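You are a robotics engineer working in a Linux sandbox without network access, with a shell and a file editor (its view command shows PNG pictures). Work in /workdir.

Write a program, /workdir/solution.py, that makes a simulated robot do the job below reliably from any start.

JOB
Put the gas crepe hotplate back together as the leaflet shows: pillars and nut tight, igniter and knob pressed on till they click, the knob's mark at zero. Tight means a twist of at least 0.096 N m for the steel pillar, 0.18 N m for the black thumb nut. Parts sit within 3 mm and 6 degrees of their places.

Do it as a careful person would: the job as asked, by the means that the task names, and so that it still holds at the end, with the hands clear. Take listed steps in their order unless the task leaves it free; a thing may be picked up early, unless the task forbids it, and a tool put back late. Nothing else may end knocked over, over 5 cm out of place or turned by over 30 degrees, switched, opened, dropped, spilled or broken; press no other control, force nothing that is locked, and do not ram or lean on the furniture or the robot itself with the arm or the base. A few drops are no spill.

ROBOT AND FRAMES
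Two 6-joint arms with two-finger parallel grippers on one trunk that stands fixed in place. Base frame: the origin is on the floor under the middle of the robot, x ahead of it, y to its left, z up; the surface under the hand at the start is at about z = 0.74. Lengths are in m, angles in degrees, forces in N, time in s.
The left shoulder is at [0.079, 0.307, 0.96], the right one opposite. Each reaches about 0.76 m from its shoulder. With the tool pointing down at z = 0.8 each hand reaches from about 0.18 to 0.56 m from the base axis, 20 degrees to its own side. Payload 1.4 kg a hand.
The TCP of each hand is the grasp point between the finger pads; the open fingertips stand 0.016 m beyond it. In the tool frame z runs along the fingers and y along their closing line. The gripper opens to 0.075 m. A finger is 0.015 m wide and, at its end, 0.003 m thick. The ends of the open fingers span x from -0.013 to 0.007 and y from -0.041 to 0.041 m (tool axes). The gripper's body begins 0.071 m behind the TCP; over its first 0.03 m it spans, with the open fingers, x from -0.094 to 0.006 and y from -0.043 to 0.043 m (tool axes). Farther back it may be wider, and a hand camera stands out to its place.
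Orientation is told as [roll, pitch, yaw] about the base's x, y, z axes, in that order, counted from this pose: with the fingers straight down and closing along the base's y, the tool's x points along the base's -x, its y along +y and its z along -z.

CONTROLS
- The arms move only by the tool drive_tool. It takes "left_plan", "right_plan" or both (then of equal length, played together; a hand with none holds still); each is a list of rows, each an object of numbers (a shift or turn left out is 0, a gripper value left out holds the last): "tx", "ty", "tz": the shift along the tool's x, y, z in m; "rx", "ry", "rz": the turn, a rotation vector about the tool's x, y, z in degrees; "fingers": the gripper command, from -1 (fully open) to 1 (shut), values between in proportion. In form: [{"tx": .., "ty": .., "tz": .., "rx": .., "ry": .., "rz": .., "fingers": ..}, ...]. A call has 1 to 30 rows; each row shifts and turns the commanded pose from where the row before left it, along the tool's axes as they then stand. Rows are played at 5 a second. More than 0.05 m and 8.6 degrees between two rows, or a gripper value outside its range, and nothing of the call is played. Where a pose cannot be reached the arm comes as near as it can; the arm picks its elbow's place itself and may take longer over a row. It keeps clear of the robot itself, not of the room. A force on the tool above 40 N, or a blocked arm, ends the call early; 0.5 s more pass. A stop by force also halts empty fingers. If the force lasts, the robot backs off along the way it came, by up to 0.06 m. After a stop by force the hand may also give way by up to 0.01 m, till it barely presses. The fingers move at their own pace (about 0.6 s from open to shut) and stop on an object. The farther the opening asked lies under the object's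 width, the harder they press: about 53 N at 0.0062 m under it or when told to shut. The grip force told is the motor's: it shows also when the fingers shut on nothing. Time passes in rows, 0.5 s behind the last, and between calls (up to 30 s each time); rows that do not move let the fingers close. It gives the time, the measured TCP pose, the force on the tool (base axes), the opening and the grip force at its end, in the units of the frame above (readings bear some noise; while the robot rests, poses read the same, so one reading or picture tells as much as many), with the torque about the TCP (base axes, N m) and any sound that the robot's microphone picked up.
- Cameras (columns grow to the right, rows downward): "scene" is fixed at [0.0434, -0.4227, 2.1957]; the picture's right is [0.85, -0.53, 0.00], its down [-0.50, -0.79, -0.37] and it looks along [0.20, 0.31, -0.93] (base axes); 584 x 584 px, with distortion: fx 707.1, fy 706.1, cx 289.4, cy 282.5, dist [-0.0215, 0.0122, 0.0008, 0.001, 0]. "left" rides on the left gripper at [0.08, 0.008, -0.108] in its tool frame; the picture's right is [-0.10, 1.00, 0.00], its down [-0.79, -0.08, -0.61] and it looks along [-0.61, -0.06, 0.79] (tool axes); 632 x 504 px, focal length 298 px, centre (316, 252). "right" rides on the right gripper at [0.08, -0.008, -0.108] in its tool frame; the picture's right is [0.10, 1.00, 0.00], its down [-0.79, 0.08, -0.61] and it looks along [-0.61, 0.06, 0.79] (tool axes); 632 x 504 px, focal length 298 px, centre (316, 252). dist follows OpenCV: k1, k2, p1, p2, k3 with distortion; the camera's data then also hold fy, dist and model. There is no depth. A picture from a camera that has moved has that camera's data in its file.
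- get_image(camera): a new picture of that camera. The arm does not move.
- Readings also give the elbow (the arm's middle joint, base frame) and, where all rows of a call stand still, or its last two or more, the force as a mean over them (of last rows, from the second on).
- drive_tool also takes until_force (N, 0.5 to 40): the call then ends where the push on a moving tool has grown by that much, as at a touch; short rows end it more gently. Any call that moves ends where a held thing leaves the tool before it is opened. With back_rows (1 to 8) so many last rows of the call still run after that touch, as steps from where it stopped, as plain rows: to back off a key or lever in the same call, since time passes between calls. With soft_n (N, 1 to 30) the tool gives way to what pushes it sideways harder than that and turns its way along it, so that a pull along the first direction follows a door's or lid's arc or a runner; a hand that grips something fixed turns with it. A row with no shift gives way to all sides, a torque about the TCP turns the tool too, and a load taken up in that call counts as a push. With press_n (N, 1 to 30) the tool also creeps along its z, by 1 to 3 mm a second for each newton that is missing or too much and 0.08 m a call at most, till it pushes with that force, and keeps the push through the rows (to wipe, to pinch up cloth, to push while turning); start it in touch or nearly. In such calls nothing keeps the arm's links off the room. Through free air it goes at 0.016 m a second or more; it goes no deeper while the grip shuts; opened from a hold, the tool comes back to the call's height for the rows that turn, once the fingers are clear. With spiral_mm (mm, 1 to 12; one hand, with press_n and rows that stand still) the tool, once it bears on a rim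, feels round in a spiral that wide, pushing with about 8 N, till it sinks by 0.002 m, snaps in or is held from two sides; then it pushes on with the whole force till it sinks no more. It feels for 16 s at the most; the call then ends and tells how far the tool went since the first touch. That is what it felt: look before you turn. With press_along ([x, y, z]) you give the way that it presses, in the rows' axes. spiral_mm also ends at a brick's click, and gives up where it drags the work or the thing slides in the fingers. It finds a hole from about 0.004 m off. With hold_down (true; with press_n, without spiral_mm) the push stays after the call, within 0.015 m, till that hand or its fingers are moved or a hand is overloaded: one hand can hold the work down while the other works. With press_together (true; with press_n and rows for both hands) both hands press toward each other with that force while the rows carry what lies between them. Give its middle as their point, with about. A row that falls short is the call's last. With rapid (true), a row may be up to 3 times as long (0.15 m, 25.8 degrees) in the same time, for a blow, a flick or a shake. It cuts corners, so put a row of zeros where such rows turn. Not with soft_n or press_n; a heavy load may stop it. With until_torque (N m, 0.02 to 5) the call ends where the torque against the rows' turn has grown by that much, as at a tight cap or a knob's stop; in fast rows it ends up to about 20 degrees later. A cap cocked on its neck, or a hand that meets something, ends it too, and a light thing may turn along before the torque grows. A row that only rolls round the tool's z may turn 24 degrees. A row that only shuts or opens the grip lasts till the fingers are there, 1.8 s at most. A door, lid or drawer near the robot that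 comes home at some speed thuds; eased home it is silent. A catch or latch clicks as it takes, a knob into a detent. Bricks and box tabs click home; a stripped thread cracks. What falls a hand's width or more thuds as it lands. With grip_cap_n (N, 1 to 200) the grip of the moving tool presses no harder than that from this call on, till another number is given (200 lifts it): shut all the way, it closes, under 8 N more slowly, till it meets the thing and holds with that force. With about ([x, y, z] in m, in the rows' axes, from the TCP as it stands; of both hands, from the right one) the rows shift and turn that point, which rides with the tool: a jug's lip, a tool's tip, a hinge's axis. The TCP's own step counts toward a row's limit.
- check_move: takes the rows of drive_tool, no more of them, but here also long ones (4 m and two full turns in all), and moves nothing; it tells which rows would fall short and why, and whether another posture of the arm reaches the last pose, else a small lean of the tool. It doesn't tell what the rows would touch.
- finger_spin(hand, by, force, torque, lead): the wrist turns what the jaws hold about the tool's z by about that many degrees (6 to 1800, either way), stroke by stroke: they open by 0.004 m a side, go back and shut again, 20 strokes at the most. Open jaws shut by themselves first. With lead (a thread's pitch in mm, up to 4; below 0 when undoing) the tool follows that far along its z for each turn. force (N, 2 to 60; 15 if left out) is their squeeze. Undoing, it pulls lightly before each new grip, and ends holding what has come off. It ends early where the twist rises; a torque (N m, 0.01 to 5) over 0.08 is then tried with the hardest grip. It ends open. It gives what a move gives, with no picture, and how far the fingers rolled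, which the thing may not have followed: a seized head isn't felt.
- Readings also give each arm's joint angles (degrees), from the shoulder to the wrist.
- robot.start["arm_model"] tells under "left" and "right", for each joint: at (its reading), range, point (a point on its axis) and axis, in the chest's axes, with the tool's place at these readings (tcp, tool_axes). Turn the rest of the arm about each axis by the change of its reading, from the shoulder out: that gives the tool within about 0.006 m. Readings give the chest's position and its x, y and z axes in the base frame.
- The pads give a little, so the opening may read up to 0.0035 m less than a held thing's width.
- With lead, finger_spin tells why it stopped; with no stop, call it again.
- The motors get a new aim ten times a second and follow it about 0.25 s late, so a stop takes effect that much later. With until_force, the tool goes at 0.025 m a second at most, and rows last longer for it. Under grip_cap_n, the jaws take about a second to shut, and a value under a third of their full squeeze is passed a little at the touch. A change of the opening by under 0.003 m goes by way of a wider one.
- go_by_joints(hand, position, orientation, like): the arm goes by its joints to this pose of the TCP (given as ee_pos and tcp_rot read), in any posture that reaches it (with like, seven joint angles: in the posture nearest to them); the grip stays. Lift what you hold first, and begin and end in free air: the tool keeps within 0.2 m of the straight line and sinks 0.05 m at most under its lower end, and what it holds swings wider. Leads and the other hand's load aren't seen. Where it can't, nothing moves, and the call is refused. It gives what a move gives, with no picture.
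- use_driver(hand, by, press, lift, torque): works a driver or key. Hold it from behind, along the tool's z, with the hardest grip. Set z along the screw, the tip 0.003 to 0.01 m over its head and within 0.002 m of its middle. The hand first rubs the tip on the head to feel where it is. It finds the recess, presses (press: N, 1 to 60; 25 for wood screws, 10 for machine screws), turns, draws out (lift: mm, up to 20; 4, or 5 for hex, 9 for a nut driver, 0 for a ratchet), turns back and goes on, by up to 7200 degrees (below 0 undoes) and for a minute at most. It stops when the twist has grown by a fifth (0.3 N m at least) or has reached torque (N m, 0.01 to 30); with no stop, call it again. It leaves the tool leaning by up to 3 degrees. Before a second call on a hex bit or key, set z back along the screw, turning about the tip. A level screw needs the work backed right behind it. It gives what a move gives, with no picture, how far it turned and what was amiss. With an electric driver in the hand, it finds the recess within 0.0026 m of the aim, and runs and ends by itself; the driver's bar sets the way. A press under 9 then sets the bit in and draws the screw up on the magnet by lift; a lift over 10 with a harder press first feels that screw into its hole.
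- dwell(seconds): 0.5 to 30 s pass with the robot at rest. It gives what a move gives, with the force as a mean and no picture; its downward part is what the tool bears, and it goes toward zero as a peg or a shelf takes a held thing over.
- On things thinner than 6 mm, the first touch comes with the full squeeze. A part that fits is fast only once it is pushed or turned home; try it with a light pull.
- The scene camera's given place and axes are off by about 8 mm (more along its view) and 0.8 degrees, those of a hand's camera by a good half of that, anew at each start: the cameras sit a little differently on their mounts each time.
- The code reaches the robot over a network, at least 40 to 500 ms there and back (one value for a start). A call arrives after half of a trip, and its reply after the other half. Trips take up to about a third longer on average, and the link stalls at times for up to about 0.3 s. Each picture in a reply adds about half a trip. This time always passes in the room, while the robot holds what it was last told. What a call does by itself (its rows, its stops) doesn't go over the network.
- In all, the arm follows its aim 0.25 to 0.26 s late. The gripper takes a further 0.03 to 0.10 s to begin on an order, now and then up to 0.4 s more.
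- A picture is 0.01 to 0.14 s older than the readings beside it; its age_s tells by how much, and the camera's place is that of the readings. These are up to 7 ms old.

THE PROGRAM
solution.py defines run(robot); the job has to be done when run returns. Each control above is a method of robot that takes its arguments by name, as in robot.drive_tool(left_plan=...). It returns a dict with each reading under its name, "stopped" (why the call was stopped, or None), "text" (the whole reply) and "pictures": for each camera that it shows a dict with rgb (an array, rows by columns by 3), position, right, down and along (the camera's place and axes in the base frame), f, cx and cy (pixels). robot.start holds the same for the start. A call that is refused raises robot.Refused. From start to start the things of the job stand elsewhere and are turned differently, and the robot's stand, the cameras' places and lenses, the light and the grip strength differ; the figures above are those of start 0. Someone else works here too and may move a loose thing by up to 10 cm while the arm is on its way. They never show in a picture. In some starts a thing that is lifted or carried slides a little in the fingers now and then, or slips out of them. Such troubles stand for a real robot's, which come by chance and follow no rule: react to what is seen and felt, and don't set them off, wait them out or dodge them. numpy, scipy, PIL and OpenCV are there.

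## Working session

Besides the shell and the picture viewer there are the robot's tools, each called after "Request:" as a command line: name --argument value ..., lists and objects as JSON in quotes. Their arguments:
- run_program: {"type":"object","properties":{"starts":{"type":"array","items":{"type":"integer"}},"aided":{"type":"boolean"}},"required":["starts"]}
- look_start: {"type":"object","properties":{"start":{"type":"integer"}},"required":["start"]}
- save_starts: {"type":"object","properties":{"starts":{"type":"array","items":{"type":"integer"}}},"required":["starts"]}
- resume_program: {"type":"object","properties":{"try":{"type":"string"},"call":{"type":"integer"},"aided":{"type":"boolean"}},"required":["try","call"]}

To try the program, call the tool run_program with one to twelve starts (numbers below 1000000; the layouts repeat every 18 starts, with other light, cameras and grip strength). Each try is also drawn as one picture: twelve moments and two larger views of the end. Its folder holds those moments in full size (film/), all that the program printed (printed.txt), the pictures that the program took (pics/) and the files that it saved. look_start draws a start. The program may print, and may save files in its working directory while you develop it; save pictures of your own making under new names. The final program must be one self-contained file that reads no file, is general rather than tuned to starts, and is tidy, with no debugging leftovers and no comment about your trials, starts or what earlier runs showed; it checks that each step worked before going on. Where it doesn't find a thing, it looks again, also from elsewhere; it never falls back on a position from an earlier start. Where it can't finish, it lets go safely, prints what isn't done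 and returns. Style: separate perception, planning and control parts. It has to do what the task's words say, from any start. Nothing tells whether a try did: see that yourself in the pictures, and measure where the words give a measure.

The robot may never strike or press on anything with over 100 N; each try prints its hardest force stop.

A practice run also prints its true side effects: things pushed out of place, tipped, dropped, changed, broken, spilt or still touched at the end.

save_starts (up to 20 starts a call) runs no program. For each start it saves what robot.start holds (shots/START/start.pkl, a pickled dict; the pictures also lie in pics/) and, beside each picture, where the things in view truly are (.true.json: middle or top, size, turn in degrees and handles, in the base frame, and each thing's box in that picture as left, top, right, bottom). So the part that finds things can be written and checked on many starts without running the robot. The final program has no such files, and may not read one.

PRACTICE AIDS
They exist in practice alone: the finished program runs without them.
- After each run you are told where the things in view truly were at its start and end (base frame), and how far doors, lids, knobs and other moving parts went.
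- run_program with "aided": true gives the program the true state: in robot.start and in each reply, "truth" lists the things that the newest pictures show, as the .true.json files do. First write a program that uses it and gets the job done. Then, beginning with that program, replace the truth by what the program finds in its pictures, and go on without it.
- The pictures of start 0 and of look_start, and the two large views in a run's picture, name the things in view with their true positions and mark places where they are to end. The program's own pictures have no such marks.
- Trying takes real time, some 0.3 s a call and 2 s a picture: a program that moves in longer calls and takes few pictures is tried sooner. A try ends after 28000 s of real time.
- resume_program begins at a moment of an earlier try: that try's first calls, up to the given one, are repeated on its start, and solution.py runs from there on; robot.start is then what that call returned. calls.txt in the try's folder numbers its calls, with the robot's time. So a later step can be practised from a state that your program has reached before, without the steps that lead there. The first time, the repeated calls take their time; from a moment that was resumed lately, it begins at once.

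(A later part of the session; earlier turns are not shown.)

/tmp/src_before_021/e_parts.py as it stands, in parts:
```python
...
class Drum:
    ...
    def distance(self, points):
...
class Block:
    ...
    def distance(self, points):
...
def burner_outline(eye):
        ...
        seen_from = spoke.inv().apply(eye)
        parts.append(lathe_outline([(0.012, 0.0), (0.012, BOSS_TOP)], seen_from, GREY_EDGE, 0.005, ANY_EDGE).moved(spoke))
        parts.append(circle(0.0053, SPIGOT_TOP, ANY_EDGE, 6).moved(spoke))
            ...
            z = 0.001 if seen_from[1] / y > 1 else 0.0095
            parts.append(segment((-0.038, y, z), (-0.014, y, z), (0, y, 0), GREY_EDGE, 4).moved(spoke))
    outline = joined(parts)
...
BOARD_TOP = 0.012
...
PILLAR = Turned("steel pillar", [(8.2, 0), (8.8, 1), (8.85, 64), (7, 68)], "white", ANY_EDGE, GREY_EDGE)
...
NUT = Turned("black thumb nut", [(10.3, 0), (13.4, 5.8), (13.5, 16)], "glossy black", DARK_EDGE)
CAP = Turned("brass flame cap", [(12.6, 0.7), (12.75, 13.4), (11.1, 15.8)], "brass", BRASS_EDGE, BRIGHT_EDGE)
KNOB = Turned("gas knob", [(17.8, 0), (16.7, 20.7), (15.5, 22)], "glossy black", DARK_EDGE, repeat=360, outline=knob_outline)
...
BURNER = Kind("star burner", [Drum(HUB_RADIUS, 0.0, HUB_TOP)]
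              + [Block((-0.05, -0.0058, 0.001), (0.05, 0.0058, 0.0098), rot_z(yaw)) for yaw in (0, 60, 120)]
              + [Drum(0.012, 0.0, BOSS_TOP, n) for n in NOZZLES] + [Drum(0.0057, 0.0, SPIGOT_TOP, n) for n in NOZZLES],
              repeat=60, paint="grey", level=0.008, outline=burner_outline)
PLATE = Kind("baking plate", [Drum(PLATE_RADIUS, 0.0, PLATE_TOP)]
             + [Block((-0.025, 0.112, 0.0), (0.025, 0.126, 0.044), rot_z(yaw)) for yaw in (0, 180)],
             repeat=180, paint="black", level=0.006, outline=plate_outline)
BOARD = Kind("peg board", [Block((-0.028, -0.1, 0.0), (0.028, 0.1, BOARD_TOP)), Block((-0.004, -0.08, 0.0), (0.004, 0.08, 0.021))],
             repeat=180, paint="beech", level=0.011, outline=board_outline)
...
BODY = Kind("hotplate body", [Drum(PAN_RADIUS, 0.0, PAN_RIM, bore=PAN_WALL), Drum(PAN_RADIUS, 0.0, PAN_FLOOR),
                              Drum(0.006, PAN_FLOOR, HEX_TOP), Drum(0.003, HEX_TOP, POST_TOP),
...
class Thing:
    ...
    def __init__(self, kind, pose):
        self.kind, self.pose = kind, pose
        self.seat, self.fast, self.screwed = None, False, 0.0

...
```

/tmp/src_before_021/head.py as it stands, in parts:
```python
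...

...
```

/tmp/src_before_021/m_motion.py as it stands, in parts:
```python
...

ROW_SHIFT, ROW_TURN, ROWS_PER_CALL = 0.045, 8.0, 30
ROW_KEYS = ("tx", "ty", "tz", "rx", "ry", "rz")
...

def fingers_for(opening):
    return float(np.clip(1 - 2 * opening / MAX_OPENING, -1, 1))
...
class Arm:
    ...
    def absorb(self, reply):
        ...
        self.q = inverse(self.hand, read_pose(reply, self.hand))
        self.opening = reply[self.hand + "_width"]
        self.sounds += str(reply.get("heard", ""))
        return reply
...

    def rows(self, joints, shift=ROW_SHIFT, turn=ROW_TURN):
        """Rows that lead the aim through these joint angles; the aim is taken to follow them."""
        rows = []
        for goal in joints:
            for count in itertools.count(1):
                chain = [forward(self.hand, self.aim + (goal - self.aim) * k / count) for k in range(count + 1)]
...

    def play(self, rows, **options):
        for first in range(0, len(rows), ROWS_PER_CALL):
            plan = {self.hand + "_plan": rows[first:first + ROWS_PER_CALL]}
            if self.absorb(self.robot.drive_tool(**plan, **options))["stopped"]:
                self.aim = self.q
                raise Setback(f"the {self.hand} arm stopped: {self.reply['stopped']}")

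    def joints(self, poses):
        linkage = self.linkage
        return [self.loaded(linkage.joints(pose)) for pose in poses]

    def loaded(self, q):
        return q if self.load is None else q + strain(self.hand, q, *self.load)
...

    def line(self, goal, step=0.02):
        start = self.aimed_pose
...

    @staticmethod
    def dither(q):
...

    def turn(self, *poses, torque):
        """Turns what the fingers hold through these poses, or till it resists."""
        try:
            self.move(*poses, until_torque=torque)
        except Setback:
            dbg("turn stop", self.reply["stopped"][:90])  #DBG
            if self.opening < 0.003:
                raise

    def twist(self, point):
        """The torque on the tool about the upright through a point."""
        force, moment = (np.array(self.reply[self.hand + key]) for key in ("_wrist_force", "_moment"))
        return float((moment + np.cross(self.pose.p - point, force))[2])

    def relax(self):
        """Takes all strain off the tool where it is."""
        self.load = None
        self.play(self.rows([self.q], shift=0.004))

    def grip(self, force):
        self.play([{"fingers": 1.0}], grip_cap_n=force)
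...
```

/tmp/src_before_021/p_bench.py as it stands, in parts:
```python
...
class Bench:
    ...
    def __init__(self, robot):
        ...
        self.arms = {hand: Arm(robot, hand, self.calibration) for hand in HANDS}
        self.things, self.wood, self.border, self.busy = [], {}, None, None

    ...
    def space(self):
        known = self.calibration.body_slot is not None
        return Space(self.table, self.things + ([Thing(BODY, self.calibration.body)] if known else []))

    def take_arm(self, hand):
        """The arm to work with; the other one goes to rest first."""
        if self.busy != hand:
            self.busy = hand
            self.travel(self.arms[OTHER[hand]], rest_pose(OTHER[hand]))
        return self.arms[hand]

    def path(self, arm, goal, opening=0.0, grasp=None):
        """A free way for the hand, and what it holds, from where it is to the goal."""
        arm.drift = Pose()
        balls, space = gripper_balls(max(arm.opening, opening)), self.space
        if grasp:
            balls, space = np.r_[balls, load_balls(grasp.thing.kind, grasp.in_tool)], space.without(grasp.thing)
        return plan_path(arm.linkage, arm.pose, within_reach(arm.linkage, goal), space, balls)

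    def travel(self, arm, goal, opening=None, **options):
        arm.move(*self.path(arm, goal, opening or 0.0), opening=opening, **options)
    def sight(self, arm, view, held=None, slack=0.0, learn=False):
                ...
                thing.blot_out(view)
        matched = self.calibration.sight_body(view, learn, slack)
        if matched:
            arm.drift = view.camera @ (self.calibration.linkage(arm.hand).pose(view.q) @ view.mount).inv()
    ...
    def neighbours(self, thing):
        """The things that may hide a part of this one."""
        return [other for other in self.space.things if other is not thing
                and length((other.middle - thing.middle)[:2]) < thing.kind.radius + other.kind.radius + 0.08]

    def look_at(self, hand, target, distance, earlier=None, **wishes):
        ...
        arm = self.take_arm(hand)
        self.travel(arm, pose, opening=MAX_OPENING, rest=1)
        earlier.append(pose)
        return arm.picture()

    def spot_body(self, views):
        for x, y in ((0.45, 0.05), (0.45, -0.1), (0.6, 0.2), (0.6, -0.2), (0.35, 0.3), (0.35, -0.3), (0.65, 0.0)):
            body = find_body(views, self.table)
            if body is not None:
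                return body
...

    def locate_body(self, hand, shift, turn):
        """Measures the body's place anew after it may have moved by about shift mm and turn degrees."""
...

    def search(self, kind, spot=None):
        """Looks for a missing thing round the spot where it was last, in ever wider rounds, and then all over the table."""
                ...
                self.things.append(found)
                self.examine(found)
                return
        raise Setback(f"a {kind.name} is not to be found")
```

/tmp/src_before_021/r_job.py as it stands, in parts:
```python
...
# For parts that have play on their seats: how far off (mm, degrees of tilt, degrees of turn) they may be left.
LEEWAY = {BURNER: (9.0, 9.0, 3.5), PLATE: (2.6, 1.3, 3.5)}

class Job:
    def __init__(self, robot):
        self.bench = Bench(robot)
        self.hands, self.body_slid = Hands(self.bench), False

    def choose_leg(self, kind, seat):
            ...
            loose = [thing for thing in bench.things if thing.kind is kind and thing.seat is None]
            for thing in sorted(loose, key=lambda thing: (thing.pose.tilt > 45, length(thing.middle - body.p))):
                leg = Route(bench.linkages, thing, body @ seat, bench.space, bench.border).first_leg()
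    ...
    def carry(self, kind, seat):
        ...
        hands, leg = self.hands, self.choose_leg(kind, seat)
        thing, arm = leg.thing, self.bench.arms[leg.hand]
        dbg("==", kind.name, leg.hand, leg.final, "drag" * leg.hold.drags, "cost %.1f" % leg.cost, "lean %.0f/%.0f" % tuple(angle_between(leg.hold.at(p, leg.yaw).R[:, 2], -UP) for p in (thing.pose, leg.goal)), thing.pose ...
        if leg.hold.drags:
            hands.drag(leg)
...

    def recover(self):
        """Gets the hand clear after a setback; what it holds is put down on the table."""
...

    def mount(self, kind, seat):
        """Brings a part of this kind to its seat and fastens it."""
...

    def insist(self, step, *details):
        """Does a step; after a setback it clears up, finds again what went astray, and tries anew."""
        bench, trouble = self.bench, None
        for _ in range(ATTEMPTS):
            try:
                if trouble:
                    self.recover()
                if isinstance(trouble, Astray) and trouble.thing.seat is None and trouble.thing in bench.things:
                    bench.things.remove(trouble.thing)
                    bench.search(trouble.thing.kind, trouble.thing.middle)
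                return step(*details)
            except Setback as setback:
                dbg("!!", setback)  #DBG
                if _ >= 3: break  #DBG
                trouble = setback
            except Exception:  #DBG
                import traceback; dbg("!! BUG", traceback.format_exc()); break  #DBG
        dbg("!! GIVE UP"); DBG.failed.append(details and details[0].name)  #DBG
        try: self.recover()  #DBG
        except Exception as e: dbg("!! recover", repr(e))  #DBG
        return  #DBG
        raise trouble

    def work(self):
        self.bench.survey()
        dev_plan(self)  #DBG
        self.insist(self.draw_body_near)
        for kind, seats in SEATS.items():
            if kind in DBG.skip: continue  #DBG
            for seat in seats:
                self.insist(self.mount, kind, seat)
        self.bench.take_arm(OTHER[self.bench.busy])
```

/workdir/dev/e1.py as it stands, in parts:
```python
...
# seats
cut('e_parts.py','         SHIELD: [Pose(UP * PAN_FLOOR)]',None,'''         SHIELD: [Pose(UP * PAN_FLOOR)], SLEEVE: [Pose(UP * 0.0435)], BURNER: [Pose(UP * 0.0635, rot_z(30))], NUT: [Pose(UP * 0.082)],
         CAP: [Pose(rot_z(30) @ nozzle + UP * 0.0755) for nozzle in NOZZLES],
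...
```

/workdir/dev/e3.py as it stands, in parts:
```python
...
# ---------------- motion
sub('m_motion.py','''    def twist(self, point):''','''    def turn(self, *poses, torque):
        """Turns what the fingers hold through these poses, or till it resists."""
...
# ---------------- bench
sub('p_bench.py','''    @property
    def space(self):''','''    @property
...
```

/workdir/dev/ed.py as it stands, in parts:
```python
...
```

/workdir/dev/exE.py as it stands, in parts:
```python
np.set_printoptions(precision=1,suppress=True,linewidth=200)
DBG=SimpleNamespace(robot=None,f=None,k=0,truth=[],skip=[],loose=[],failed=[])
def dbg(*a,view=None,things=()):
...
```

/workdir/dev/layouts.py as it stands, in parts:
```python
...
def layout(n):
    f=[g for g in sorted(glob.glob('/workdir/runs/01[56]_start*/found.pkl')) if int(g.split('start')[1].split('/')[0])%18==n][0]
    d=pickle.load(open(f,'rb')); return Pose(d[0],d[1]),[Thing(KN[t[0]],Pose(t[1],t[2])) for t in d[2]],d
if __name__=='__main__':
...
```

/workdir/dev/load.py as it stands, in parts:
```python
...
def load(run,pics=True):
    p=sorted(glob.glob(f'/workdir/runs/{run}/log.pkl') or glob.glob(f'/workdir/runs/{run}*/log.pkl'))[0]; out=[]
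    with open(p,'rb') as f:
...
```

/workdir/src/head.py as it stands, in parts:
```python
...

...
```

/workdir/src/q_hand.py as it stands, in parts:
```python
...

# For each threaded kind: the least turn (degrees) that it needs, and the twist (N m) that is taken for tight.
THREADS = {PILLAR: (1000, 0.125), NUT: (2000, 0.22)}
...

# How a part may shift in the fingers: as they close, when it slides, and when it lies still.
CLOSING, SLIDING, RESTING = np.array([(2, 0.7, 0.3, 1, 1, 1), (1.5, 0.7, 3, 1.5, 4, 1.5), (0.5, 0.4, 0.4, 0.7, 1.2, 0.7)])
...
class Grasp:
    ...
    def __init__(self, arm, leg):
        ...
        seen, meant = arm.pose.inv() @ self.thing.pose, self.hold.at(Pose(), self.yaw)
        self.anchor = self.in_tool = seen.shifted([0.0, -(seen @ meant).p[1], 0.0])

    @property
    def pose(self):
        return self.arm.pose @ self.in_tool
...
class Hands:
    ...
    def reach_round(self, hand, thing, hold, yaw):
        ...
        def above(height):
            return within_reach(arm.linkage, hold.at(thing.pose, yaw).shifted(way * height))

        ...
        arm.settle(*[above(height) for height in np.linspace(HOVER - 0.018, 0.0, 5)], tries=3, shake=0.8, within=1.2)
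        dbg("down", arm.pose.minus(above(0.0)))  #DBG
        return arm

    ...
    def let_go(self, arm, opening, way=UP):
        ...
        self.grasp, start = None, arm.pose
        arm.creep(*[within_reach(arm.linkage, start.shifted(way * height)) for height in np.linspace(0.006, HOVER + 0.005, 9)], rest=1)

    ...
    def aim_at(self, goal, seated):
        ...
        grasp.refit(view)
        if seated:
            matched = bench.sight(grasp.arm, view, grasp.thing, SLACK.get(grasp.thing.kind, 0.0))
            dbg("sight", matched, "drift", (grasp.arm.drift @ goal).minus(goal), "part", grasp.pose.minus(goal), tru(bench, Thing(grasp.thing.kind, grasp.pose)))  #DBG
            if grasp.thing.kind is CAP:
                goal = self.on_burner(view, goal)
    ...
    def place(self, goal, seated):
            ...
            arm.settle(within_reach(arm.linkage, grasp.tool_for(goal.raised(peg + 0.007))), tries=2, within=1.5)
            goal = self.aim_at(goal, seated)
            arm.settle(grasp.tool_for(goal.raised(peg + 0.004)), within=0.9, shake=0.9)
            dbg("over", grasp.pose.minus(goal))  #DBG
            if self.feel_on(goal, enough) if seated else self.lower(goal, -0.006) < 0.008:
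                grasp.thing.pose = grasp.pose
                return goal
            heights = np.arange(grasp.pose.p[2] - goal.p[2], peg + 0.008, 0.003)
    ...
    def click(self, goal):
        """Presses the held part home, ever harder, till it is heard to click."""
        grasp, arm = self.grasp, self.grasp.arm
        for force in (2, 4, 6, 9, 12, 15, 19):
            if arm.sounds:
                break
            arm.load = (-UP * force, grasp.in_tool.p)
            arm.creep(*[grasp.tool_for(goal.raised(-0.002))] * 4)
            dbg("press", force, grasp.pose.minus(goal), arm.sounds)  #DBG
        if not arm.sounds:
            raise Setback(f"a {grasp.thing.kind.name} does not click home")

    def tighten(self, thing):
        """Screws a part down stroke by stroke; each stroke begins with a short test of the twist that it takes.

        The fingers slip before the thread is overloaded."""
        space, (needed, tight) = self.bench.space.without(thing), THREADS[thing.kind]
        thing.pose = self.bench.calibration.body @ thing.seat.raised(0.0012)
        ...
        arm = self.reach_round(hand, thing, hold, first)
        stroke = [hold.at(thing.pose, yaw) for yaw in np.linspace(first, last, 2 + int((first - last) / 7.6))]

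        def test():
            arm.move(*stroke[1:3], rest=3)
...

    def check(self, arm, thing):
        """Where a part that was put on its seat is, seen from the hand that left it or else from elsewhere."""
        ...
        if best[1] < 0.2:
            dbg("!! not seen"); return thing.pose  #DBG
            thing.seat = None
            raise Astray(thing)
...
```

```bash
cd /workdir/dev; cat > x4.py <<'E'
from layouts import *
L={h:Linkage(h,np.zeros(10)) for h in HANDS}
for n in (1,2,9,5,6):
    b,F,d=layout(n); print('L',n,b.p.round(3))
    for t in F:
        if (t.kind is CAP and n!=9) or (n==9 and t.kind is PILLAR):
            sp=Space(b.p[2],F+[Thing(BODY,b)]).without(t)
            if t.pose.tilt>45:
                bo=[x for x in F if x.kind is BOARD][0]
                t.pose=min((t,t.reversed()),key=lambda t:bo.distance(t.pose.p)).pose; t.pose=levelled(t.pose)
            c=[hold_costs(L[h],HOLDS[t.kind],t.pose,sp).min() for h in HANDS]
            near=min(sp.things,key=lambda o:o.distance(t.middle))
            print('  ',t.middle.round(3),t.pose.R[:,2].round(2),np.round(c,1),near.kind.name,'%.3f'%near.distance(t.middle))
E
python3 x4.py
```

```text
L 1 [0.435 0.178 0.741]
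   [0.198 0.004 0.746] [-0.  0.  1.] [inf inf] brass flame cap 0.048
   [ 0.328 -0.163  0.746] [-0.  0.  1.] [0.4 0. ] star burner 0.067
   [ 0.286 -0.028  0.747] [-0. -0.  1.] [0. 0.] brass flame cap 0.054
   [ 0.327 -0.08   0.747] [-0.  0.  1.] [0. 0.] brass flame cap 0.054
   [0.348 0.023 0.749] [-0. -0.  1.] [0. 0.] hotplate body 0.062
   [0.219 0.061 0.746] [-0. -0.  1.] [inf inf] brass flame cap 0.048
L 2 [0.667 0.009 0.74 ]
   [ 0.5   -0.188  0.748] [0. 0. 1.] [1.6 0. ] brass flame cap 0.046
   [ 0.443 -0.041  0.748] [0. 0. 1.] [0. 0.] hotplate body 0.048
   [ 0.581 -0.232  0.748] [0. 0. 1.] [inf  0.] brass flame cap 0.043
   [ 0.56  -0.283  0.748] [0. 0. 1.] [inf  0.] brass flame cap 0.043
   [ 0.502 -0.247  0.748] [0. 0. 1.] [3.7 0. ] brass flame cap 0.046
   [ 0.434 -0.295  0.748] [0. 0. 1.] [3.6 0. ] copper sleeve 0.050
L 9 [ 0.496 -0.025  0.741]
   [0.338 0.247 0.784] [ 0. -0.  1.] [0.  1.1] peg board 0.027
   [0.415 0.281 0.753] [0.99 0.03 0.11] [2.7 inf] baking plate 0.012
   [0.372 0.369 0.774] [0. 0. 1.] [0.  6.7] peg board 0.027
L 5 [0.401 0.131 0.741]
   [ 0.225 -0.073  0.749] [0. 0. 1.] [0.3 0.3] copper sleeve 0.055
   [ 0.311 -0.055  0.749] [0. 0. 1.] [0. 0.] brass flame cap 0.075
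   [ 0.182 -0.247  0.749] [0. 0. 1.] [9.8 0.9] star burner 0.045
   [ 0.581 -0.03   0.749] [0. 0. 1.] [1.2 0.7] blue drip shield 0.084
   [0.173 0.287 0.749] [0. 0. 1.] [1.4 inf] white igniter 0.045
   [ 0.624 -0.286  0.749] [0. 0. 1.] [inf 0.5] blue drip shield 0.129
L 6 [0.464 0.182 0.742]
   [0.218 0.133 0.75 ] [-0. -0.  1.] [0.4 0.4] hotplate body 0.070
   [0.227 0.024 0.749] [-0. -0.  1.] [0.3 0.3] brass flame cap 0.096
   [0.638 0.022 0.75 ] [-0. -0.  1.] [1.6 1.6] black thumb nut 0.072
   [ 0.43  -0.283  0.749] [ 0. -0.  1.] [2.3 0. ] brass flame cap 0.047
   [ 0.308 -0.076  0.748] [-0.  0.  1.] [0. 0.] star burner 0.092
   [ 0.423 -0.224  0.749] [-0. -0.  1.] [1.3 0. ] brass flame cap 0.047
```

```bash
cd /workdir/dev; python3 - <<'E'
s=open('layouts.py').read()
s=s.replace("d=pickle.load(open(f,'rb')); return Pose(d[0],d[1]),[Thing(KN[t[0]],Pose(t[1],t[2])) for t in d[2]],d","""d=pickle.load(open(f,'rb')); F=[Thing(KN[t[0]],Pose(t[1],t[2])) for t in d[2]]
    for t in F:
        if t.pose.tilt<45: t.pose=Pose([*t.pose.p[:2],d[0][2]+(BOARD_TOP if t.pose.p[2]-d[0][2]>.007 else 0)],rot_z(t.pose.yaw))
    return Pose(d[0],d[1]),F,d""")
open('layouts.py','w').write(s)
E
cat > x5.py <<'E'
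from layouts import *
L={h:Linkage(h,np.zeros(10)) for h in HANDS}
b,F,d=layout(9); th=[t for t in F if t.kind is PILLAR and t.pose.tilt>45][0]
bo=[t for t in F if t.kind is BOARD][0]
for t,s in zip([t for t in F if t.kind is PILLAR and t is not th],SEATS[PILLAR]): t.pose=b@s
th.pose=min((th,th.reversed()),key=lambda t:bo.distance(t.pose.p)).pose
print(th.pose.p,th.pose.R[:,2],th.middle,b.p)
th.pose=Pose(th.pose.p,turn_onto(th.pose.R[:,2],th.pose.R[:,2]*[1,1,0])@th.pose.R) if th.middle[2]-b.p[2]<.0135 else th.pose
th.pose=th.pose.raised(max(0,b.p[2]+PILLAR.radius-th.middle[2]))
border=d[3] if len(d)>3 else np.float32(b.apply([[-.25,-.6,0],[.4,-.6,0],[.4,.6,0],[-.25,.6,0]])[:,None,:2])
R=Route(L,th,b@SEATS[PILLAR][2],Space(b.p[2],F+[Thing(BODY,b)]),border)
print(th.pose.p,th.pose.R[:,2]); print(R.picks['left'].min(1).round(1)); print(R.places['left'].min(1).round(1))
for t in F: print(t.kind.name,t.middle.round(3),'%.3f'%t.distance(th.middle))
E
python3 x5.py; python3 p14.py cap 1 6 12
```

```text
[0.3815 0.2801 0.7496] [0.993  0.0322 0.114 ] [0.4153 0.2812 0.7535] [ 0.4955 -0.0246  0.7407]
[0.3815 0.2801 0.7496] [0.9995 0.0324 0.    ]
[inf inf inf inf inf inf inf inf inf inf inf inf inf inf inf inf inf inf inf inf inf]
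[inf inf 4.5 3.8 3.1 1.7 1.6 inf inf inf 4.7 0.7 1.1 1.6 2.  2.5 2.9 3.4 4.  inf inf]
leaflet [0.701 0.2   0.872] 0.292
baking plate [0.541 0.242 0.763] 0.011
blue drip shield [ 0.643 -0.287  0.75 ] 0.532
star burner [ 0.404 -0.437  0.751] 0.652
peg board [0.349 0.256 0.751] 0.037
brass flame cap [ 0.367 -0.274  0.749] 0.545
brass flame cap [ 0.288 -0.211  0.749] 0.495
brass flame cap [ 0.439 -0.216  0.749] 0.485
brass flame cap [ 0.269 -0.069  0.749] 0.367
brass flame cap [ 0.469 -0.291  0.749] 0.562
brass flame cap [ 0.52  -0.236  0.749] 0.515
copper sleeve [ 0.564 -0.426  0.751] 0.710
black thumb nut [ 0.651 -0.541  0.749] 0.842
gas knob [0.3   0.079 0.752] 0.215
steel pillar [ 0.593 -0.025  0.815] 0.346
white igniter [0.28  0.267 0.77 ] 0.129
steel pillar [0.416 0.281 0.75 ] -0.009
steel pillar [0.447 0.059 0.815] 0.217
1 cap:l0/0(0.0) cap:l20/20(1.0) cap:l0/0(0.0) cap:l0/0(0.0) cap:l20/20(1.5) cap:l10/10(0.2) 8s
6 cap:l44/44(3.2) cap:l20/20(0.9) cap:l20/20(0.7) cap:l0/0(0.0) cap:l37/37(2.5) cap:r30/30(1.5) 6s
12 MISSING cap:l0/0(0.0) cap:l10/10(0.8) cap:l0/0(0.0) cap:lD48/48(9.9)>l50/50(5.8) cap:l0/0(0.0) cap:l0/0(0.0) 8s
```

```bash
cd /workdir/dev; sed -i 's/<.0135 else/<.0122 else/' p14.py; cat > /tmp/e2.py <<'E'
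from ed import *
# ---- motion
sub('m_motion.py','''def fingers_for''','''class Short(Setback):
    """An arm did not get as far as it was told to."""


def fingers_for''')
sub('m_motion.py','''        for goal in joints:
            for count''','''        for goal in map(clamped, joints):
            for count''')
cut('m_motion.py','    def play','    def joints','''    def play(self, rows, **options):
        for first in range(0, len(rows), ROWS_PER_CALL):
            try:
                reply = self.absorb(self.robot.drive_tool(**{self.hand + "_plan": rows[first:first + ROWS_PER_CALL]}, **options))
            except self.robot.Refused as refusal:
                reply = {"stopped": str(refusal)}
            short = [reply[key] for key in reply if "out of reach" in key]
            if reply["stopped"] or short:
                self.aim = self.q
                raise (Setback if reply["stopped"] else Short)(f"the {self.hand} arm stopped: {reply['stopped'] or short[0]}")

''')
cut('m_motion.py','    def line','    @staticmethod','')
cut('m_motion.py','    @property\n    def aimed_pose','    def rows','')
cut('m_motion.py','    def turn(','    def relax','''    def turn(self, *poses, torque):
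        """Turns what the fingers hold through these poses. Tells whether it resisted with this torque."""
        try:
            self.move(*poses, until_torque=torque)
        except Setback as stop:
            dbg("turn stop", str(stop)[22:80])  #DBG
            if self.opening < 0.003 or not any(words in str(stop) for words in ("torque grew", "left the tool")):
                raise
            return True
        return False

    def regrip(self, *poses, opening, force):
        """Opens the fingers, moves through these poses and shuts them again."""
        self.play([{"fingers": fingers_for(opening)}] + self.rows(self.joints(poses)) + [{}, {}, {"fingers": 1.0}], grip_cap_n=force)

    def twist(self, point):  #DBG
        force, moment = (np.array(self.reply[self.hand + key]) for key in ("_wrist_force", "_moment"))  #DBG
        return float((moment + np.cross(self.pose.p - point, force))[2])  #DBG

''')
# ---- bench
sub('p_bench.py','self.things, self.wood, self.border, self.busy = [], {}, None, None','self.things, self.shunned, self.wood, self.border, self.busy = [], [], {}, None, None')
sub('p_bench.py','if known else []))','if known else []), self.shunned)')
cut('p_bench.py','        if self.busy != hand:','    def path','''        if self.busy != hand:
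            self.park(OTHER[hand])
            self.busy = hand
        return self.arms[hand]

    def park(self, hand):
        arm, self.busy = self.arms[hand], hand
        try:
            self.travel(arm, rest_pose(hand))
        except Short:
            self.travel(arm, Pose([0.36, 0.3 * SIDE[hand], 0.98], TOOL_DOWN))
            self.travel(arm, rest_pose(hand))

''')
sub('p_bench.py','''        matched = self.calibration.sight_body(view, learn, slack)
''','''        matched = self.calibration.sight_body(view, learn, slack) or self.calibration.sight_body(view, False, slack + 3.0)
''')
sub('p_bench.py','''        self.travel(arm, pose, opening=MAX_OPENING, rest=1)
        earlier.append(pose)
''','''        earlier.append(pose)
        try:
            self.travel(arm, pose, opening=MAX_OPENING, rest=1)
        except Short as short:
            dbg("!! look", short, pose.p)  #DBG
            arm.play([{"fingers": -1.0}, {}])
''')
sub('p_bench.py','''        return [other for other in self.space.things if other is not thing
                and length((other.middle - thing.middle)[:2]) < thing.kind.radius + other.kind.radius + 0.08]''','''        return [other for other in self.space.things if other is not thing
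                and length((other.middle - thing.middle)[:2]) < thing.kind.radius + other.kind.radius + 0.08]''')
cut('p_bench.py','    def locate_body','    def search','''    def locate_body(self, hand, shift=3.0, turn=2.0):
        """Measures the body's place anew; it has likely moved by no more than shift mm and turn degrees."""
        calibration, arm = self.calibration, self.arms[hand]
        calibration.loosen_body(shift, turn)
        for _ in range(3):
            poses, views, fitted = [], [], 0
            while len(views) - fitted < 3 and fitted < 3:
                views.append(self.look_at(hand, calibration.body.apply([-0.05, 0.0, 0.05]), 0.24, poses, steep=0.3, floor=0.15))
                fitted += bool(views[-1]) and self.sight(arm, views[-1], learn=True)
            dbg("body", fitted, len(views), calibration.body.p * 1000, calibration.body.yaw)  #DBG
            if fitted < 2:
                calibration.put_body(self.spot_body([view for view in views if view]), 15, 6)
            for thing in self.things:
                if thing.seat is not None:
                    thing.pose = calibration.body @ thing.seat
            if fitted >= 2:
                return
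            hand = nearest_hand(calibration.body.p)
            arm = self.arms[hand]
        raise Setback("the hotplate's body is not where it was")

''')
# ---- hands
cut('q_hand.py','# For each threaded','# How a part','''# For each threaded kind: the least turn (degrees) that it needs, and the twist (N m) that it is given.
THREADS = {PILLAR: (1000, 0.108), NUT: (2000, 0.2)}
THREAD_GRIP = 42

''')
sub('q_hand.py','''            return within_reach(arm.linkage, hold.at(thing.pose, yaw).shifted(way * height))''','''            tool = hold.at(thing.pose, yaw)
            return within_reach(arm.linkage, tool.shifted(way * height), tool if height < 0.035 else None)''')
sub('q_hand.py','''        dbg("down", arm.pose.minus(above(0.0)))  #DBG
''','''        dbg("down", arm.pose.minus(above(0.0)), "q", arm.q)  #DBG
        if length(arm.pose.p - above(0.0).p) > 0.005:
            raise Setback(f"the fingers do not get round a {thing.kind.name}")
''')
sub('q_hand.py','''        arm.creep(*[within_reach(arm.linkage, start.shifted(way * height)) for height in np.linspace(0.006, HOVER + 0.005, 9)], rest=1)''',
'''        arm.creep(*[within_reach(arm.linkage, start.shifted(way * height), start if height < 0.04 else None)
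                    for height in np.linspace(0.006, HOVER + 0.005, 9)], rest=1)''')
sub('q_hand.py','''        if seated:
            matched = bench.sight(grasp.arm, view, grasp.thing, SLACK.get(grasp.thing.kind, 0.0))
''','''        if seated:
            matched = bench.sight(grasp.arm, view, grasp.thing, SLACK.get(grasp.thing.kind, 0.0))
            grasp.sighted |= matched
''')
sub('q_hand.py','''        self.anchor = self.in_tool = seen.shifted([0.0, -(seen @ meant).p[1], 0.0])
''','''        self.anchor = self.in_tool = seen.shifted([0.0, -(seen @ meant).p[1], 0.0])
        self.sighted = False
''')
sub('q_hand.py','''            goal = self.aim_at(goal, seated)
            arm.settle(grasp.tool_for(goal.raised(peg + 0.004)), within=0.9, shake=0.9)
            dbg("over", grasp.pose.minus(goal))  #DBG
''','''            goal = self.aim_at(goal, seated)
            if seated and not grasp.sighted and not self.bench.body_checked and grasp.thing.kind not in (PLATE, KNOB):
                raise Setback("the hotplate's body is not seen where it was")
            arm.settle(grasp.tool_for(goal.raised(peg + 0.004)), within=0.9, shake=0.9)
            dbg("over", grasp.pose.minus(goal), "q", arm.q)  #DBG
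''')
sub('q_hand.py','''            if arm.sounds:
                break
''','''            if clicked():
                break
''')
sub('q_hand.py','''        if not arm.sounds:
            raise''','''        if not clicked():
            raise''')
sub('q_hand.py','''        grasp, arm = self.grasp, self.grasp.arm
        for force in (2, 4''','''        grasp, arm = self.grasp, self.grasp.arm

        def clicked():
            return "snap" in arm.sounds or "click" in arm.sounds

        for force in (2, 4''')
cut('q_hand.py','    def tighten','        space, (needed','''    def tighten(self, thing):
        """Screws a part down stroke by stroke, till it resists the full twist at once."""
''')
cut('q_hand.py','        def test():','    def check','''        arm.grip(THREAD_GRIP)
        resisted, limit = 0, thing.screwed + 1.6 * needed
        while thing.screwed < limit:
            if abs(arm.opening - hold.width) > 0.004:
                raise Astray(thing)
            stopped = arm.turn(*stroke[1:], torque=tight)
            reached = int(np.argmin([length(vec_of(pose.R.T @ arm.pose.R)) for pose in stroke]))
            turned = reached * (first - last) / (len(stroke) - 1)
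            thing.screwed += turned
            resisted = resisted * (turned < 50) + 1 if stopped else 0
            dbg("stroke", "%.0f" % thing.screwed, stopped, "%.2f" % arm.twist(thing.pose.p), arm.pose.minus(stroke[reached]), "%.1f" % (arm.opening * 1000), arm.reply[hand + "_gripper_force"], arm.sounds, tru(self.bench, thing)[-4:])  #DBG
            if resisted >= (2 if thing.screwed > needed else 5):
                self.let_go(arm, hold.opening)
                return arm
            firmer = 6 * max(0.0, 1 + (thing.screwed - needed) / 200)
            arm.regrip(*stroke[reached::-1], opening=hold.opening, force=THREAD_GRIP + firmer)
        raise Setback(f"a {thing.kind.name} does not get tight")

''')
E
PYTHONPATH=. python3 /tmp/e2.py; grep -n "aimed_pose\|\.line(" ../src/*.py
```

```text
(no output)
```

```bash
cd /workdir/dev; cat > notes.py <<'E'
from common import *
KN={k.name:k for k in set(INVENTORY)}
def notes(run,want):
    """(tag,k,view,thing) of the fits that a try logged"""
    pics={};w={'left':.075,'right':.075};last=None
    for n,name,kw,r,t in load(run,False):
        for h in HANDS: w[h]=r.get(h+'_width',w[h])
        if name=='get_image': last=(kw['camera'],r['pictures'][kw['camera']],w[kw['camera']])
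        if name=='note' and kw.get('things') and want(kw['tag'],kw['things'][0][0]):
            h,p,op=last; p=dict(p); p['rgb']=cv2.imdecode(p['rgb'],1); v=View(p,h,op)
            v.camera,v.mount=Pose(*kw['camera']),Pose(*kw['mount']); cover_gripper(v,v.mount)
            t=kw['things'][0]; yield kw['tag'],kw['k'],v,Thing(KN[t[0]],Pose(t[1],t[2]))
E
cat > x6.py <<'E'
from notes import *
import common
rng=np.random.default_rng(1); G0=GREY_EDGE
for run in ('019_start113','019_start114','019_start121'):
  for tag,k,v,t in notes(run,lambda tag,n:'burner' in n and tag!='in hand'):
    o=[]
    for st in (G0,HUE_EDGE,ANY_EDGE):
        common.GREY_EDGE=st; R=[]
        for d in ([1.5,0,0,0,0,1.5],[-1.5,0,0,0,0,-1.5],[0,1.5,0,0,0,-1.5],[0,-1.5,0,0,0,1.5]):
            f,s,c=fit_thing(Thing(t.kind,t.pose.nudged(d)),[v],(2,2,.3,.3,.3,3)); R.append(np.r_[f.pose.minus(t.pose)[[0,1,5]],s])
        R=np.array(R); o.append('%.2f %s±%.1f'%(R[:,3].mean(),R[:,:3].mean(0).round(1),R[:,:3].std(0).max()))
    print(run[-3:],tag,k,' | '.join(o))
E
python3 x6.py
```

```text
113 watch 37 0.72 [-0.1  0.1 -0.2]±0.2 | 0.73 [-0.1  0.1 -0.1]±0.1 | 0.65 [-0.3  0.2 -0.5]±0.9
113 watch 38 0.77 [ 0.1  0.  -0. ]±0.0 | 0.78 [ 0.1  0.1 -0. ]±0.0 | 0.78 [0.1 0.1 0. ]±0.0
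113 check 42 0.32 [-0. -0. -0.]±0.1 | 0.77 [-0.1  0.5  0.2]±0.0 | 0.82 [-0.1  0.5  0.2]±0.0
113 check 43 0.29 [-0.1  0.1  0.2]±0.3 | 0.71 [-0.2  0.4  0.5]±0.0 | 0.76 [-0.2  0.5  0.5]±0.0
113 check 44 0.31 [ 0.1  0.  -0.1]±0.3 | 0.71 [0.  0.6 0.4]±0.0 | 0.79 [0.  0.7 0.4]±0.0
113 burner 55 0.19 [0.2 0.3 0. ]±0.4 | 0.67 [ 0.3  0.3 -0.3]±0.0 | 0.69 [ 0.3  0.3 -0.3]±0.0
113 burner 57 0.17 [-0.3  0.1 -0.2]±0.6 | 0.61 [-0.1 -0.3 -0. ]±0.0 | 0.65 [-0.1 -0.4 -0. ]±0.0
113 burner 63 0.25 [ 0.2 -0.   0.1]±0.4 | 0.61 [-0.1  0.1  0.3]±0.0 | 0.67 [-0.1  0.1  0.3]±0.0
113 burner 65 0.23 [-0.3 -0.2  0.1]±0.8 | 0.62 [-0.3 -0.1  0.4]±0.0 | 0.66 [-0.3 -0.1  0.4]±0.0
114 watch 37 0.73 [0.  0.1 0. ]±0.0 | 0.72 [-0.   0.1  0. ]±0.0 | 0.78 [-0.   0.2  0. ]±0.0
114 watch 38 0.71 [0.  0.1 0. ]±0.0 | 0.72 [-0.   0.1  0.1]±0.0 | 0.76 [-0.   0.1  0.1]±0.0
114 check 42 0.35 [ 0.1 -0.1 -0. ]±0.1 | 0.79 [0.2 0.2 0.4]±0.0 | 0.83 [0.1 0.1 0.4]±0.0
114 check 43 0.31 [ 0. -0.  0.]±0.1 | 0.84 [ 0.1 -0.4  0. ]±0.0 | 0.84 [ 0.1 -0.4  0. ]±0.0
114 check 44 0.33 [-0.1  0.   0.1]±0.1 | 0.80 [ 0.2 -0.   0.2]±0.0 | 0.83 [ 0.2 -0.   0.2]±0.0
114 burner 56 0.28 [ 0.3 -0.   0.5]±0.4 | 0.64 [0.4 0.1 0.1]±0.0 | 0.71 [0.5 0.1 0.2]±0.0
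114 burner 58 0.26 [ 0.4 -0.3  0.1]±0.3 | 0.54 [ 0.3 -0.1 -0.1]±0.0 | 0.60 [ 0.3 -0.2  0. ]±0.0
121 watch 47 0.69 [-0.1  0.3 -0.1]±0.0 | 0.70 [-0.1  0.3 -0.1]±0.1 | 0.74 [-0.1  0.4 -0.1]±0.0
121 watch 48 0.67 [ 0.  -0.  -0.1]±0.0 | 0.69 [-0. -0. -0.]±0.0 | 0.71 [ 0.1  0.  -0.1]±0.0
121 check 53 0.19 [-0.5 -0.6 -0.1]±1.3 | 0.37 [-0.8 -0.4 -0. ]±1.1 | 0.41 [-0.7 -0.4  0.1]±1.0
121 check 54 0.26 [-0.7 -0.3 -0.2]±0.3 | 0.60 [-0.2 -0.4 -0.2]±0.0 | 0.67 [-0.2 -0.4 -0.2]±0.0
121 check 55 0.27 [-0.  0. -0.]±0.0 | 0.62 [ 0.1 -0.  -0.4]±0.0 | 0.68 [ 0.1 -0.  -0.4]±0.0
121 burner 71 0.10 [-0.3  0.2  0.3]±1.6 | 0.18 [-0.4  0.1  0.1]±1.4 | 0.21 [-0.4  0.3  0.2]±1.2
121 burner 73 0.08 [ 0.4 -0.3  0.3]±1.4 | 0.10 [ 0.2 -0.4  0.5]±1.3 | 0.16 [ 0.1 -0.4  0.3]±1.2
121 burner 84 0.10 [-0.2 -0.2 -0.6]±1.8 | 0.14 [-0.  -0.1  0.6]±1.6 | 0.20 [-0.5 -0.   0.4]±1.4
121 burner 86 0.09 [-0.1 -0.1  0.1]±1.2 | 0.14 [-0.   0.2  0.1]±1.4 | 0.17 [-0.1  0.2 -0.1]±1.3
121 burner 93 0.23 [0.3 0.  0.1]±0.8 | 0.44 [-0.2 -0.   0.5]±0.0 | 0.53 [-0.2 -0.   0.6]±0.0
121 burner 95 0.19 [-0.1 -0.   0.4]±1.1 | 0.44 [-0.5 -0.7  0.8]±0.2 | 0.52 [-0.5 -0.7  0.8]±0.2
121 burner 101 0.23 [-0.1 -0.1  0.4]±0.3 | 0.50 [-0.  -0.1  0.2]±0.0 | 0.54 [ 0.1 -0.   0.3]±0.0
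121 burner 103 0.22 [-0.1  0.2 -0.1]±0.2 | 0.47 [ 0.   0.2 -0.4]±0.1 | 0.51 [ 0.1  0.1 -0.3]±0.1
121 burner 109 0.21 [-0.3 -0.1  0.4]±0.3 | 0.50 [0.2 0.1 0.3]±0.1 | 0.53 [ 0.2 -0.1  0.3]±0.0
121 burner 111 0.20 [-0.2 -0.1  0.2]±0.1 | 0.48 [0.2 0.1 0.2]±0.0 | 0.53 [ 0.2 -0.   0.2]±0.1
```

```bash
cd /workdir/dev; cat > /tmp/e3.py <<'E'
from ed import *
sub('e_parts.py','seen_from, GREY_EDGE, 0.005, ANY_EDGE)','seen_from, HUE_EDGE, 0.005, ANY_EDGE)')
sub('e_parts.py','(0, y, 0), GREY_EDGE, 4).moved(spoke)','(0, y, 0), HUE_EDGE, 4).moved(spoke)')
sub('m_motion.py','ROW_SHIFT, ROW_TURN, ROWS_PER_CALL = 0.045, 8.0, 30','ROW_SHIFT, ROW_TURN, ROWS_PER_CALL = 0.045, 8.4, 30')
sub('q_hand.py','2 + int((first - last) / 7.6))','2 + int((first - last) / 8.2))')
sub('p_bench.py','self.border, self.busy = [], [], {}, None, None','self.border, self.busy = [], [], {}, None, None\n        self.body_checked = False')
sub('p_bench.py','''            if fitted >= 2:
                return
''','''            if fitted >= 2:
                self.body_checked = True
                return
''')
sub('q_hand.py','''            dbg("!! not seen"); return thing.pose  #DBG
''','''            dbg("!! not seen")  #DBG
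''')
sub('r_job.py','LEEWAY = {BURNER: (9.0, 9.0, 3.5), PLATE: (2.6, 1.3, 3.5)}','LEEWAY = {BURNER: (9.0, 9.0, 3.5), PLATE: (2.6, 1.3, 3.5), KNOB: (9.0, 9.0, 4.5)}')
sub('r_job.py','key=lambda thing: (thing.pose.tilt > 45, length(thing.middle - body.p))','key=lambda thing: (thing.setbacks, thing.pose.tilt > 45, length(thing.middle - body.p))')
sub('e_parts.py','self.seat, self.fast, self.screwed = None, False, 0.0','self.seat, self.fast, self.screwed, self.setbacks = None, False, 0.0, 0')
sub('r_job.py','''        thing, arm = leg.thing, self.bench.arms[leg.hand]
''','''        thing, arm = leg.thing, self.bench.arms[leg.hand]
        self.part = thing
''')
sub('r_job.py','self.hands, self.body_slid = Hands(self.bench), False','self.hands, self.part, self.body_slid = Hands(self.bench), None, False')
cut('r_job.py','    def recover','    def mount','''    def clear_hand(self):
        """Gets the hand clear after a setback; what it holds is put down on the table."""
        bench, hands = self.bench, self.hands
        arm, grasp = bench.arms[bench.busy], hands.grasp
        goal = grasp and grasp.firm and grasp.thing.seat is None and plan_put_down(
            arm.linkage, grasp.thing.kind, grasp.in_tool, grasp.hold.opening, bench.space.without(grasp.thing), bench.border)
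        if goal:
            hands.place(goal, False)
            hands.release()
            grasp.thing.pose = goal
        elif grasp:
            hands.release()
        else:
            hands.let_go(arm, max(arm.opening, 0.03))

    def recover(self, trouble):
        """Clears the hand, and looks for the part that has gone astray or else at the body."""
        bench, grasp = self.bench, self.hands.grasp
        if bench.busy is None or not bench.things:
            return
        bench.shunned.append((bench.busy, bench.arms[bench.busy].pose))
        lost = grasp.thing if grasp and not grasp.firm else getattr(trouble, "thing", None)
        if self.part:
            self.part.setbacks += 1
        self.clear_hand()
        if lost not in bench.things or lost.seat is not None:
            bench.locate_body(bench.busy)
        if lost in bench.things and lost.seat is not None:
            self.hands.check(bench.arms[bench.busy], lost)
        elif lost in bench.things:
            bench.things.remove(lost)
            bench.search(lost.kind, lost.middle).setbacks = lost.setbacks - 1

''')
sub('p_bench.py','''                self.examine(found)
                return
''','''                self.examine(found)
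                return found
''')
cut('r_job.py','    def insist','XXXX' and None,'''    def insist(self, step, *details):
        """Does a step; after a setback it clears up and tries anew."""
        trouble, self.bench.body_checked = None, False
        for _ in range(ATTEMPTS):
            try:
                if trouble:
                    self.recover(trouble)
                return step(*details)
            except Setback as setback:
                dbg("!!", setback)  #DBG
                if _ >= 3: break  #DBG
                trouble = setback
            except Exception:  #DBG
                import traceback; dbg("!! BUG", traceback.format_exc()); break  #DBG
        dbg("!! GIVE UP"); DBG.failed.append(details and details[0].name)  #DBG
        if len(DBG.failed) >= 2 or self.bench.robot.t > DBG.limit: raise Setback("dev stop")  #DBG
        try: self.clear_hand()  #DBG
        except Exception as e: dbg("!! recover", repr(e))  #DBG
        return  #DBG
        raise trouble

    def work(self):
        self.insist(self.bench.survey)
        dev_plan(self)  #DBG
        self.insist(self.draw_body_near)
        for kind, seats in SEATS.items():
            if kind in DBG.skip: continue  #DBG
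            for seat in seats:
                if self.bench.robot.t > DBG.limit: raise Setback("dev time")  #DBG
                self.insist(self.mount, kind, seat)
        self.bench.park(self.bench.busy)
''')
E
PYTHONPATH=. python3 /tmp/e3.py; sed -i 's/loose=\[\],failed=\[\])/loose=[],failed=[],limit=2700)/' exE.py; cat p17.py; cat p6.py | head -30
```

```text
from p6 import *
import pickle
def data(name):
    V=views(name)
    d=pickle.load(open(f'/workdir/runs/{name}/found.pkl','rb')); C=Calibration(); C.x=d[4]; C.body_slot=33
    return V,Pose(d[0],d[1]),C,d
if __name__=='__main__':
    V,b,C,d=data(sys.argv[1]); V=V[:32]
    for v in V: C.place_view(v)
    for h in HANDS:
        W=[v for v in V if v.hand==h]; w=wood_tint(W)
        for v in W: dye(v,w)
    T=[t for v in V for t in v.truth if t['name']=='black thumb nut']; print(T[0]['centre'],b.p)
    ch=Chart(V,b.p[2],b.p,np.array([.36,.66]),[Thing(BODY,b)])
    F=ch.find(INVENTORY); print([(t.kind.name[-3:],round(t.merit,2)) for t in F])
    c=np.array(T[0]['centre']); n=Thing(NUT,Pose([c[0],c[1],b.p[2]]))
    ims=[]
    for v in best_views(V,n,5):
        u=v.project(c[None])[0]; box=(u[0]-40,u[1]-40,u[0]+40,u[1]+40)
        ims.append(draw(v,[],3,np.maximum(box,0)))
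    tile(ims,5)
    for paint in ('glossy black',):
        NUT.paint=paint; ch.known=[t for t in ch.known if t.kind is not NUT]
        print(paint,[(np.round(s.pose.p,3),round(c,2)) for s,c in ch.seeds(NUT,4)],[(np.round(t.pose.p,3),round(t.merit,2)) for t in ch.candidates(NUT,4)])
from data import *
import time
NAMES={'steel pillar':PILLAR,'white igniter':IGNITER,'copper sleeve':SLEEVE,'black thumb nut':NUT,'brass flame cap':CAP,'gas knob':KNOB,'blue drip shield':SHIELD,'star burner':BURNER,'baking plate':PLATE,'peg board':BOARD}
def prep(s):
    V,b,T=survey_data(s)
    for h in HANDS:
        W=[v for v in V if v.hand==h]; w=wood_tint(W)
        for v in W: dye(v,w)
    tb=[t for t in T if t['name']=='hotplate body'][0]
    Rt=rot_z(tb['yaw']+90); true_body=Pose(np.r_[tb['centre'][:2],.74]+Rt@[.0185,0,0],Rt)
    G=b@true_body.inv()
    for t in T: t['c']=G.apply(t['centre'])
    return V,b,T
ALL=[LEAFLET,PLATE,SHIELD,BURNER,BOARD]+[CAP]*6+[SLEEVE,KNOB,NUT]+[PILLAR]*3+[IGNITER]
if __name__=='__main__':
  for s in map(int,sys.argv[1:]):
    V,b,T=prep(s); t0=time.time()
    C=Chart(V,b.p[2],b.p,np.array([.33,.64]),[Thing(BODY,b)])
    F=C.find(ALL); o=[]
    for th in F:
        d=min([(length((t['c']-th.middle)),t['name']) for t in T if NAMES.get(t['name']) is th.kind],default=(-.001,''))
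        o.append('%s %.2f%s[%.0f]'%(th.kind.name.split()[-1][:3],th.merit,'L' if th.pose.tilt>45 else 'b' if th.pose.p[2]>b.p[2]+.006 else '',d[0]*1000))
    print(s,len(F),' '.join(o),'time %.0f'%(time.time()-t0),flush=True)
    import pickle; pickle.dump((b.p,b.R,[(t.kind.name,t.pose.p,t.pose.R) for t in F]),open(f'/workdir/runs/015_start{s}/found.pkl','wb'))
```

```bash
cd /workdir/dev; cat > /tmp/e4.py <<'E'
from ed import *
sub('r_job.py','hands.let_go(arm, max(arm.opening, 0.03))','hands.let_go(arm, arm.opening + 0.012 * arm.squeezing)')
sub('m_motion.py','''        self.opening = reply[self.hand + "_width"]
''','''        self.opening, self.squeezing = reply[self.hand + "_width"], reply[self.hand + "_gripper_force"] > 5
''')
E
PYTHONPATH=. python3 /tmp/e4.py; cat > x7.py <<'E'
from common import *
import pickle,resource,time
def first_views(run,count):
    V=[];w={'left':.075,'right':.075}
    with open(glob.glob(f'/workdir/runs/{run}/log.pkl')[0],'rb') as f:
        while len(V)<count:
            n,name,kw,r,t=pickle.load(f)
            if name=='get_image':
                h=kw['camera']; p=r['pictures'][h]; p['rgb']=cv2.imdecode(p['rgb'],1); v=View(p,h,.075); v.truth=r.get('truth',[]); V.append(v)
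    return V
if __name__=='__main__':
  for name in sys.argv[1:]:
    d=pickle.load(open(f'/workdir/runs/{name}/found.pkl','rb')); C=Calibration(); C.x=d[4]; C.body_slot=33; b=Pose(d[0],d[1]); V=first_views(name,32); t0=time.process_time()
    for v in V: C.place_view(v)
    for h in HANDS:
        W=[v for v in V if v.hand==h]; w=wood_tint(W)
        for v in W: dye(v,w)
    ch=Chart(V,b.p[2],b.p,np.array([.36,.66]),[Thing(BODY,b)]); F=ch.find(INVENTORY)
    print(name,len(F),' '.join('%s%.2f[%.0f]'%(t.kind.name.split()[-1][:3],t.merit,1000*min([length(Thing(t.kind,Pose(o[1],o[2])).middle-t.middle) for o in d[2] if o[0]==t.kind.name],default=-1)) for t in F),'%.0fs'%(time.process_time()-t0),resource.getrusage(0).ru_maxrss//1024,flush=True)
E
(python3 x7.py 019_start113 019_start114 019_start121 > /tmp/pa.txt 2>&1 & python3 -m cProfile -s cumtime x7.py 019_start108 > /tmp/pb.txt 2>&1; wait); cat /tmp/pa.txt; head -40 /tmp/pb.txt | cut -c1-250
```

```text
019_start113 18 lea0.43[0] pla0.47[0] shi0.49[0] bur0.68[0] boa0.41[0] sle0.65[0] nut0.54[1] kno0.46[0] pil0.47[0] pil0.46[0] pil0.42[0] ign0.41[0] cap0.66[0] cap0.55[0] cap0.55[2] cap0.54[0] cap0.51[1] cap0.48[0] 29s 387
019_start114 18 lea0.54[0] pla0.53[0] shi0.52[0] bur0.55[0] boa0.46[0] sle0.60[0] nut0.76[0] kno0.41[0] ign0.50[0] pil0.47[0] pil0.44[0] pil0.43[0] cap0.64[0] cap0.61[0] cap0.54[0] cap0.53[0] cap0.52[0] cap0.44[0] 31s 488
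019_start121 16 lea0.56[0] pla0.52[2] shi0.36[5] bur0.59[1] boa0.59[0] sle0.33[2] kno0.36[1] pil0.54[2] pil0.49[1] ign0.48[2] pil0.37[1] cap0.47[5] cap0.40[2] cap0.37[5] cap0.35[1] cap0.32[1] 27s 512
         526121 function calls (511421 primitive calls) in 1.255 seconds

   Ordered by: cumulative time

   ncalls  tottime  percall  cumtime  percall filename:lineno(function)
       56    0.007    0.000    3.392    0.061 __init__.py:1(<module>)
    392/1    0.008    0.000    1.261    1.261 {built-in method builtins.exec}
        1    0.000    0.000    1.261    1.261 x7.py:1(<module>)
    473/2    0.007    0.000    1.260    0.630 <frozen importlib._bootstrap>:1349(_find_and_load)
    472/2    0.005    0.000    1.260    0.630 <frozen importlib._bootstrap>:1304(_find_and_load_unlocked)
    451/2    0.004    0.000    1.260    0.630 <frozen importlib._bootstrap>:911(_load_unlocked)
   1112/6    0.004    0.000    1.259    0.210 <frozen importlib._bootstrap>:480(_call_with_frames_removed)
    365/1    0.003    0.000    1.259    1.259 <frozen importlib._bootstrap_external>:1017(exec_module)
        1    0.001    0.001    1.251    1.251 common.py:1(<module>)
        1    0.000    0.000    1.152    1.152 head.py:1(<module>)
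    454/6    0.001    0.000    1.078    0.180 {built-in method builtins.__import__}
    65/27    0.000    0.000    0.770    0.029 <frozen importlib._bootstrap_external>:1323(exec_module)
    65/27    0.025    0.000    0.770    0.029 {built-in method _imp.exec_dynamic}
   338/86    0.002    0.000    0.663    0.008 <frozen importlib._bootstrap>:1398(_handle_fromlist)
        1    0.000    0.000    0.476    0.476 _kdtree.py:1(<module>)
        2    0.000    0.000    0.445    0.223 _base.py:1(<module>)
        1    0.000    0.000    0.430    0.430 _sputils.py:1(<module>)
        1    0.000    0.000    0.427    0.427 _util.py:1(<module>)
        1    0.000    0.000    0.423    0.423 _array_api.py:1(<module>)
6150/5525    0.004    0.000    0.361    0.000 {built-in method builtins.hasattr}
       10    0.000    0.000    0.358    0.036 __init__.py:707(__getattr__)
      102    0.001    0.000    0.227    0.002 _docscrape.py:579(__init__)
      102    0.002    0.000    0.203    0.002 _docscrape.py:140(__init__)
      365    0.008    0.000    0.198    0.001 <frozen importlib._bootstrap_external>:1090(get_code)
       68    0.002    0.000    0.185    0.003 _util.py:1202(decorator)
        1    0.000    0.000    0.173    0.173 f2py2e.py:1(<module>)
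      102    0.006    0.000    0.156    0.002 _docscrape.py:388(_parse)
     1069    0.005    0.000    0.149    0.000 __init__.py:330(_compile)
      252    0.000    0.000    0.145    0.001 __init__.py:287(compile)
      111    0.002    0.000    0.140    0.001 _compiler.py:743(compile)
        1    0.004    0.004    0.139    0.139 capi_maps.py:1(<module>)
        1    0.001    0.001    0.122    0.122 crackfortran.py:1(<module>)
  451/443    0.002    0.000    0.111    0.000 <frozen importlib._bootstrap>:806(module_from_spec)
      363    0.020    0.000    0.109    0.000 <frozen importlib._bootstrap_external>:779(_compile_bytecode)
        1    0.000    0.000    0.101    0.101 _geometric_slerp.py:1(<module>)
```

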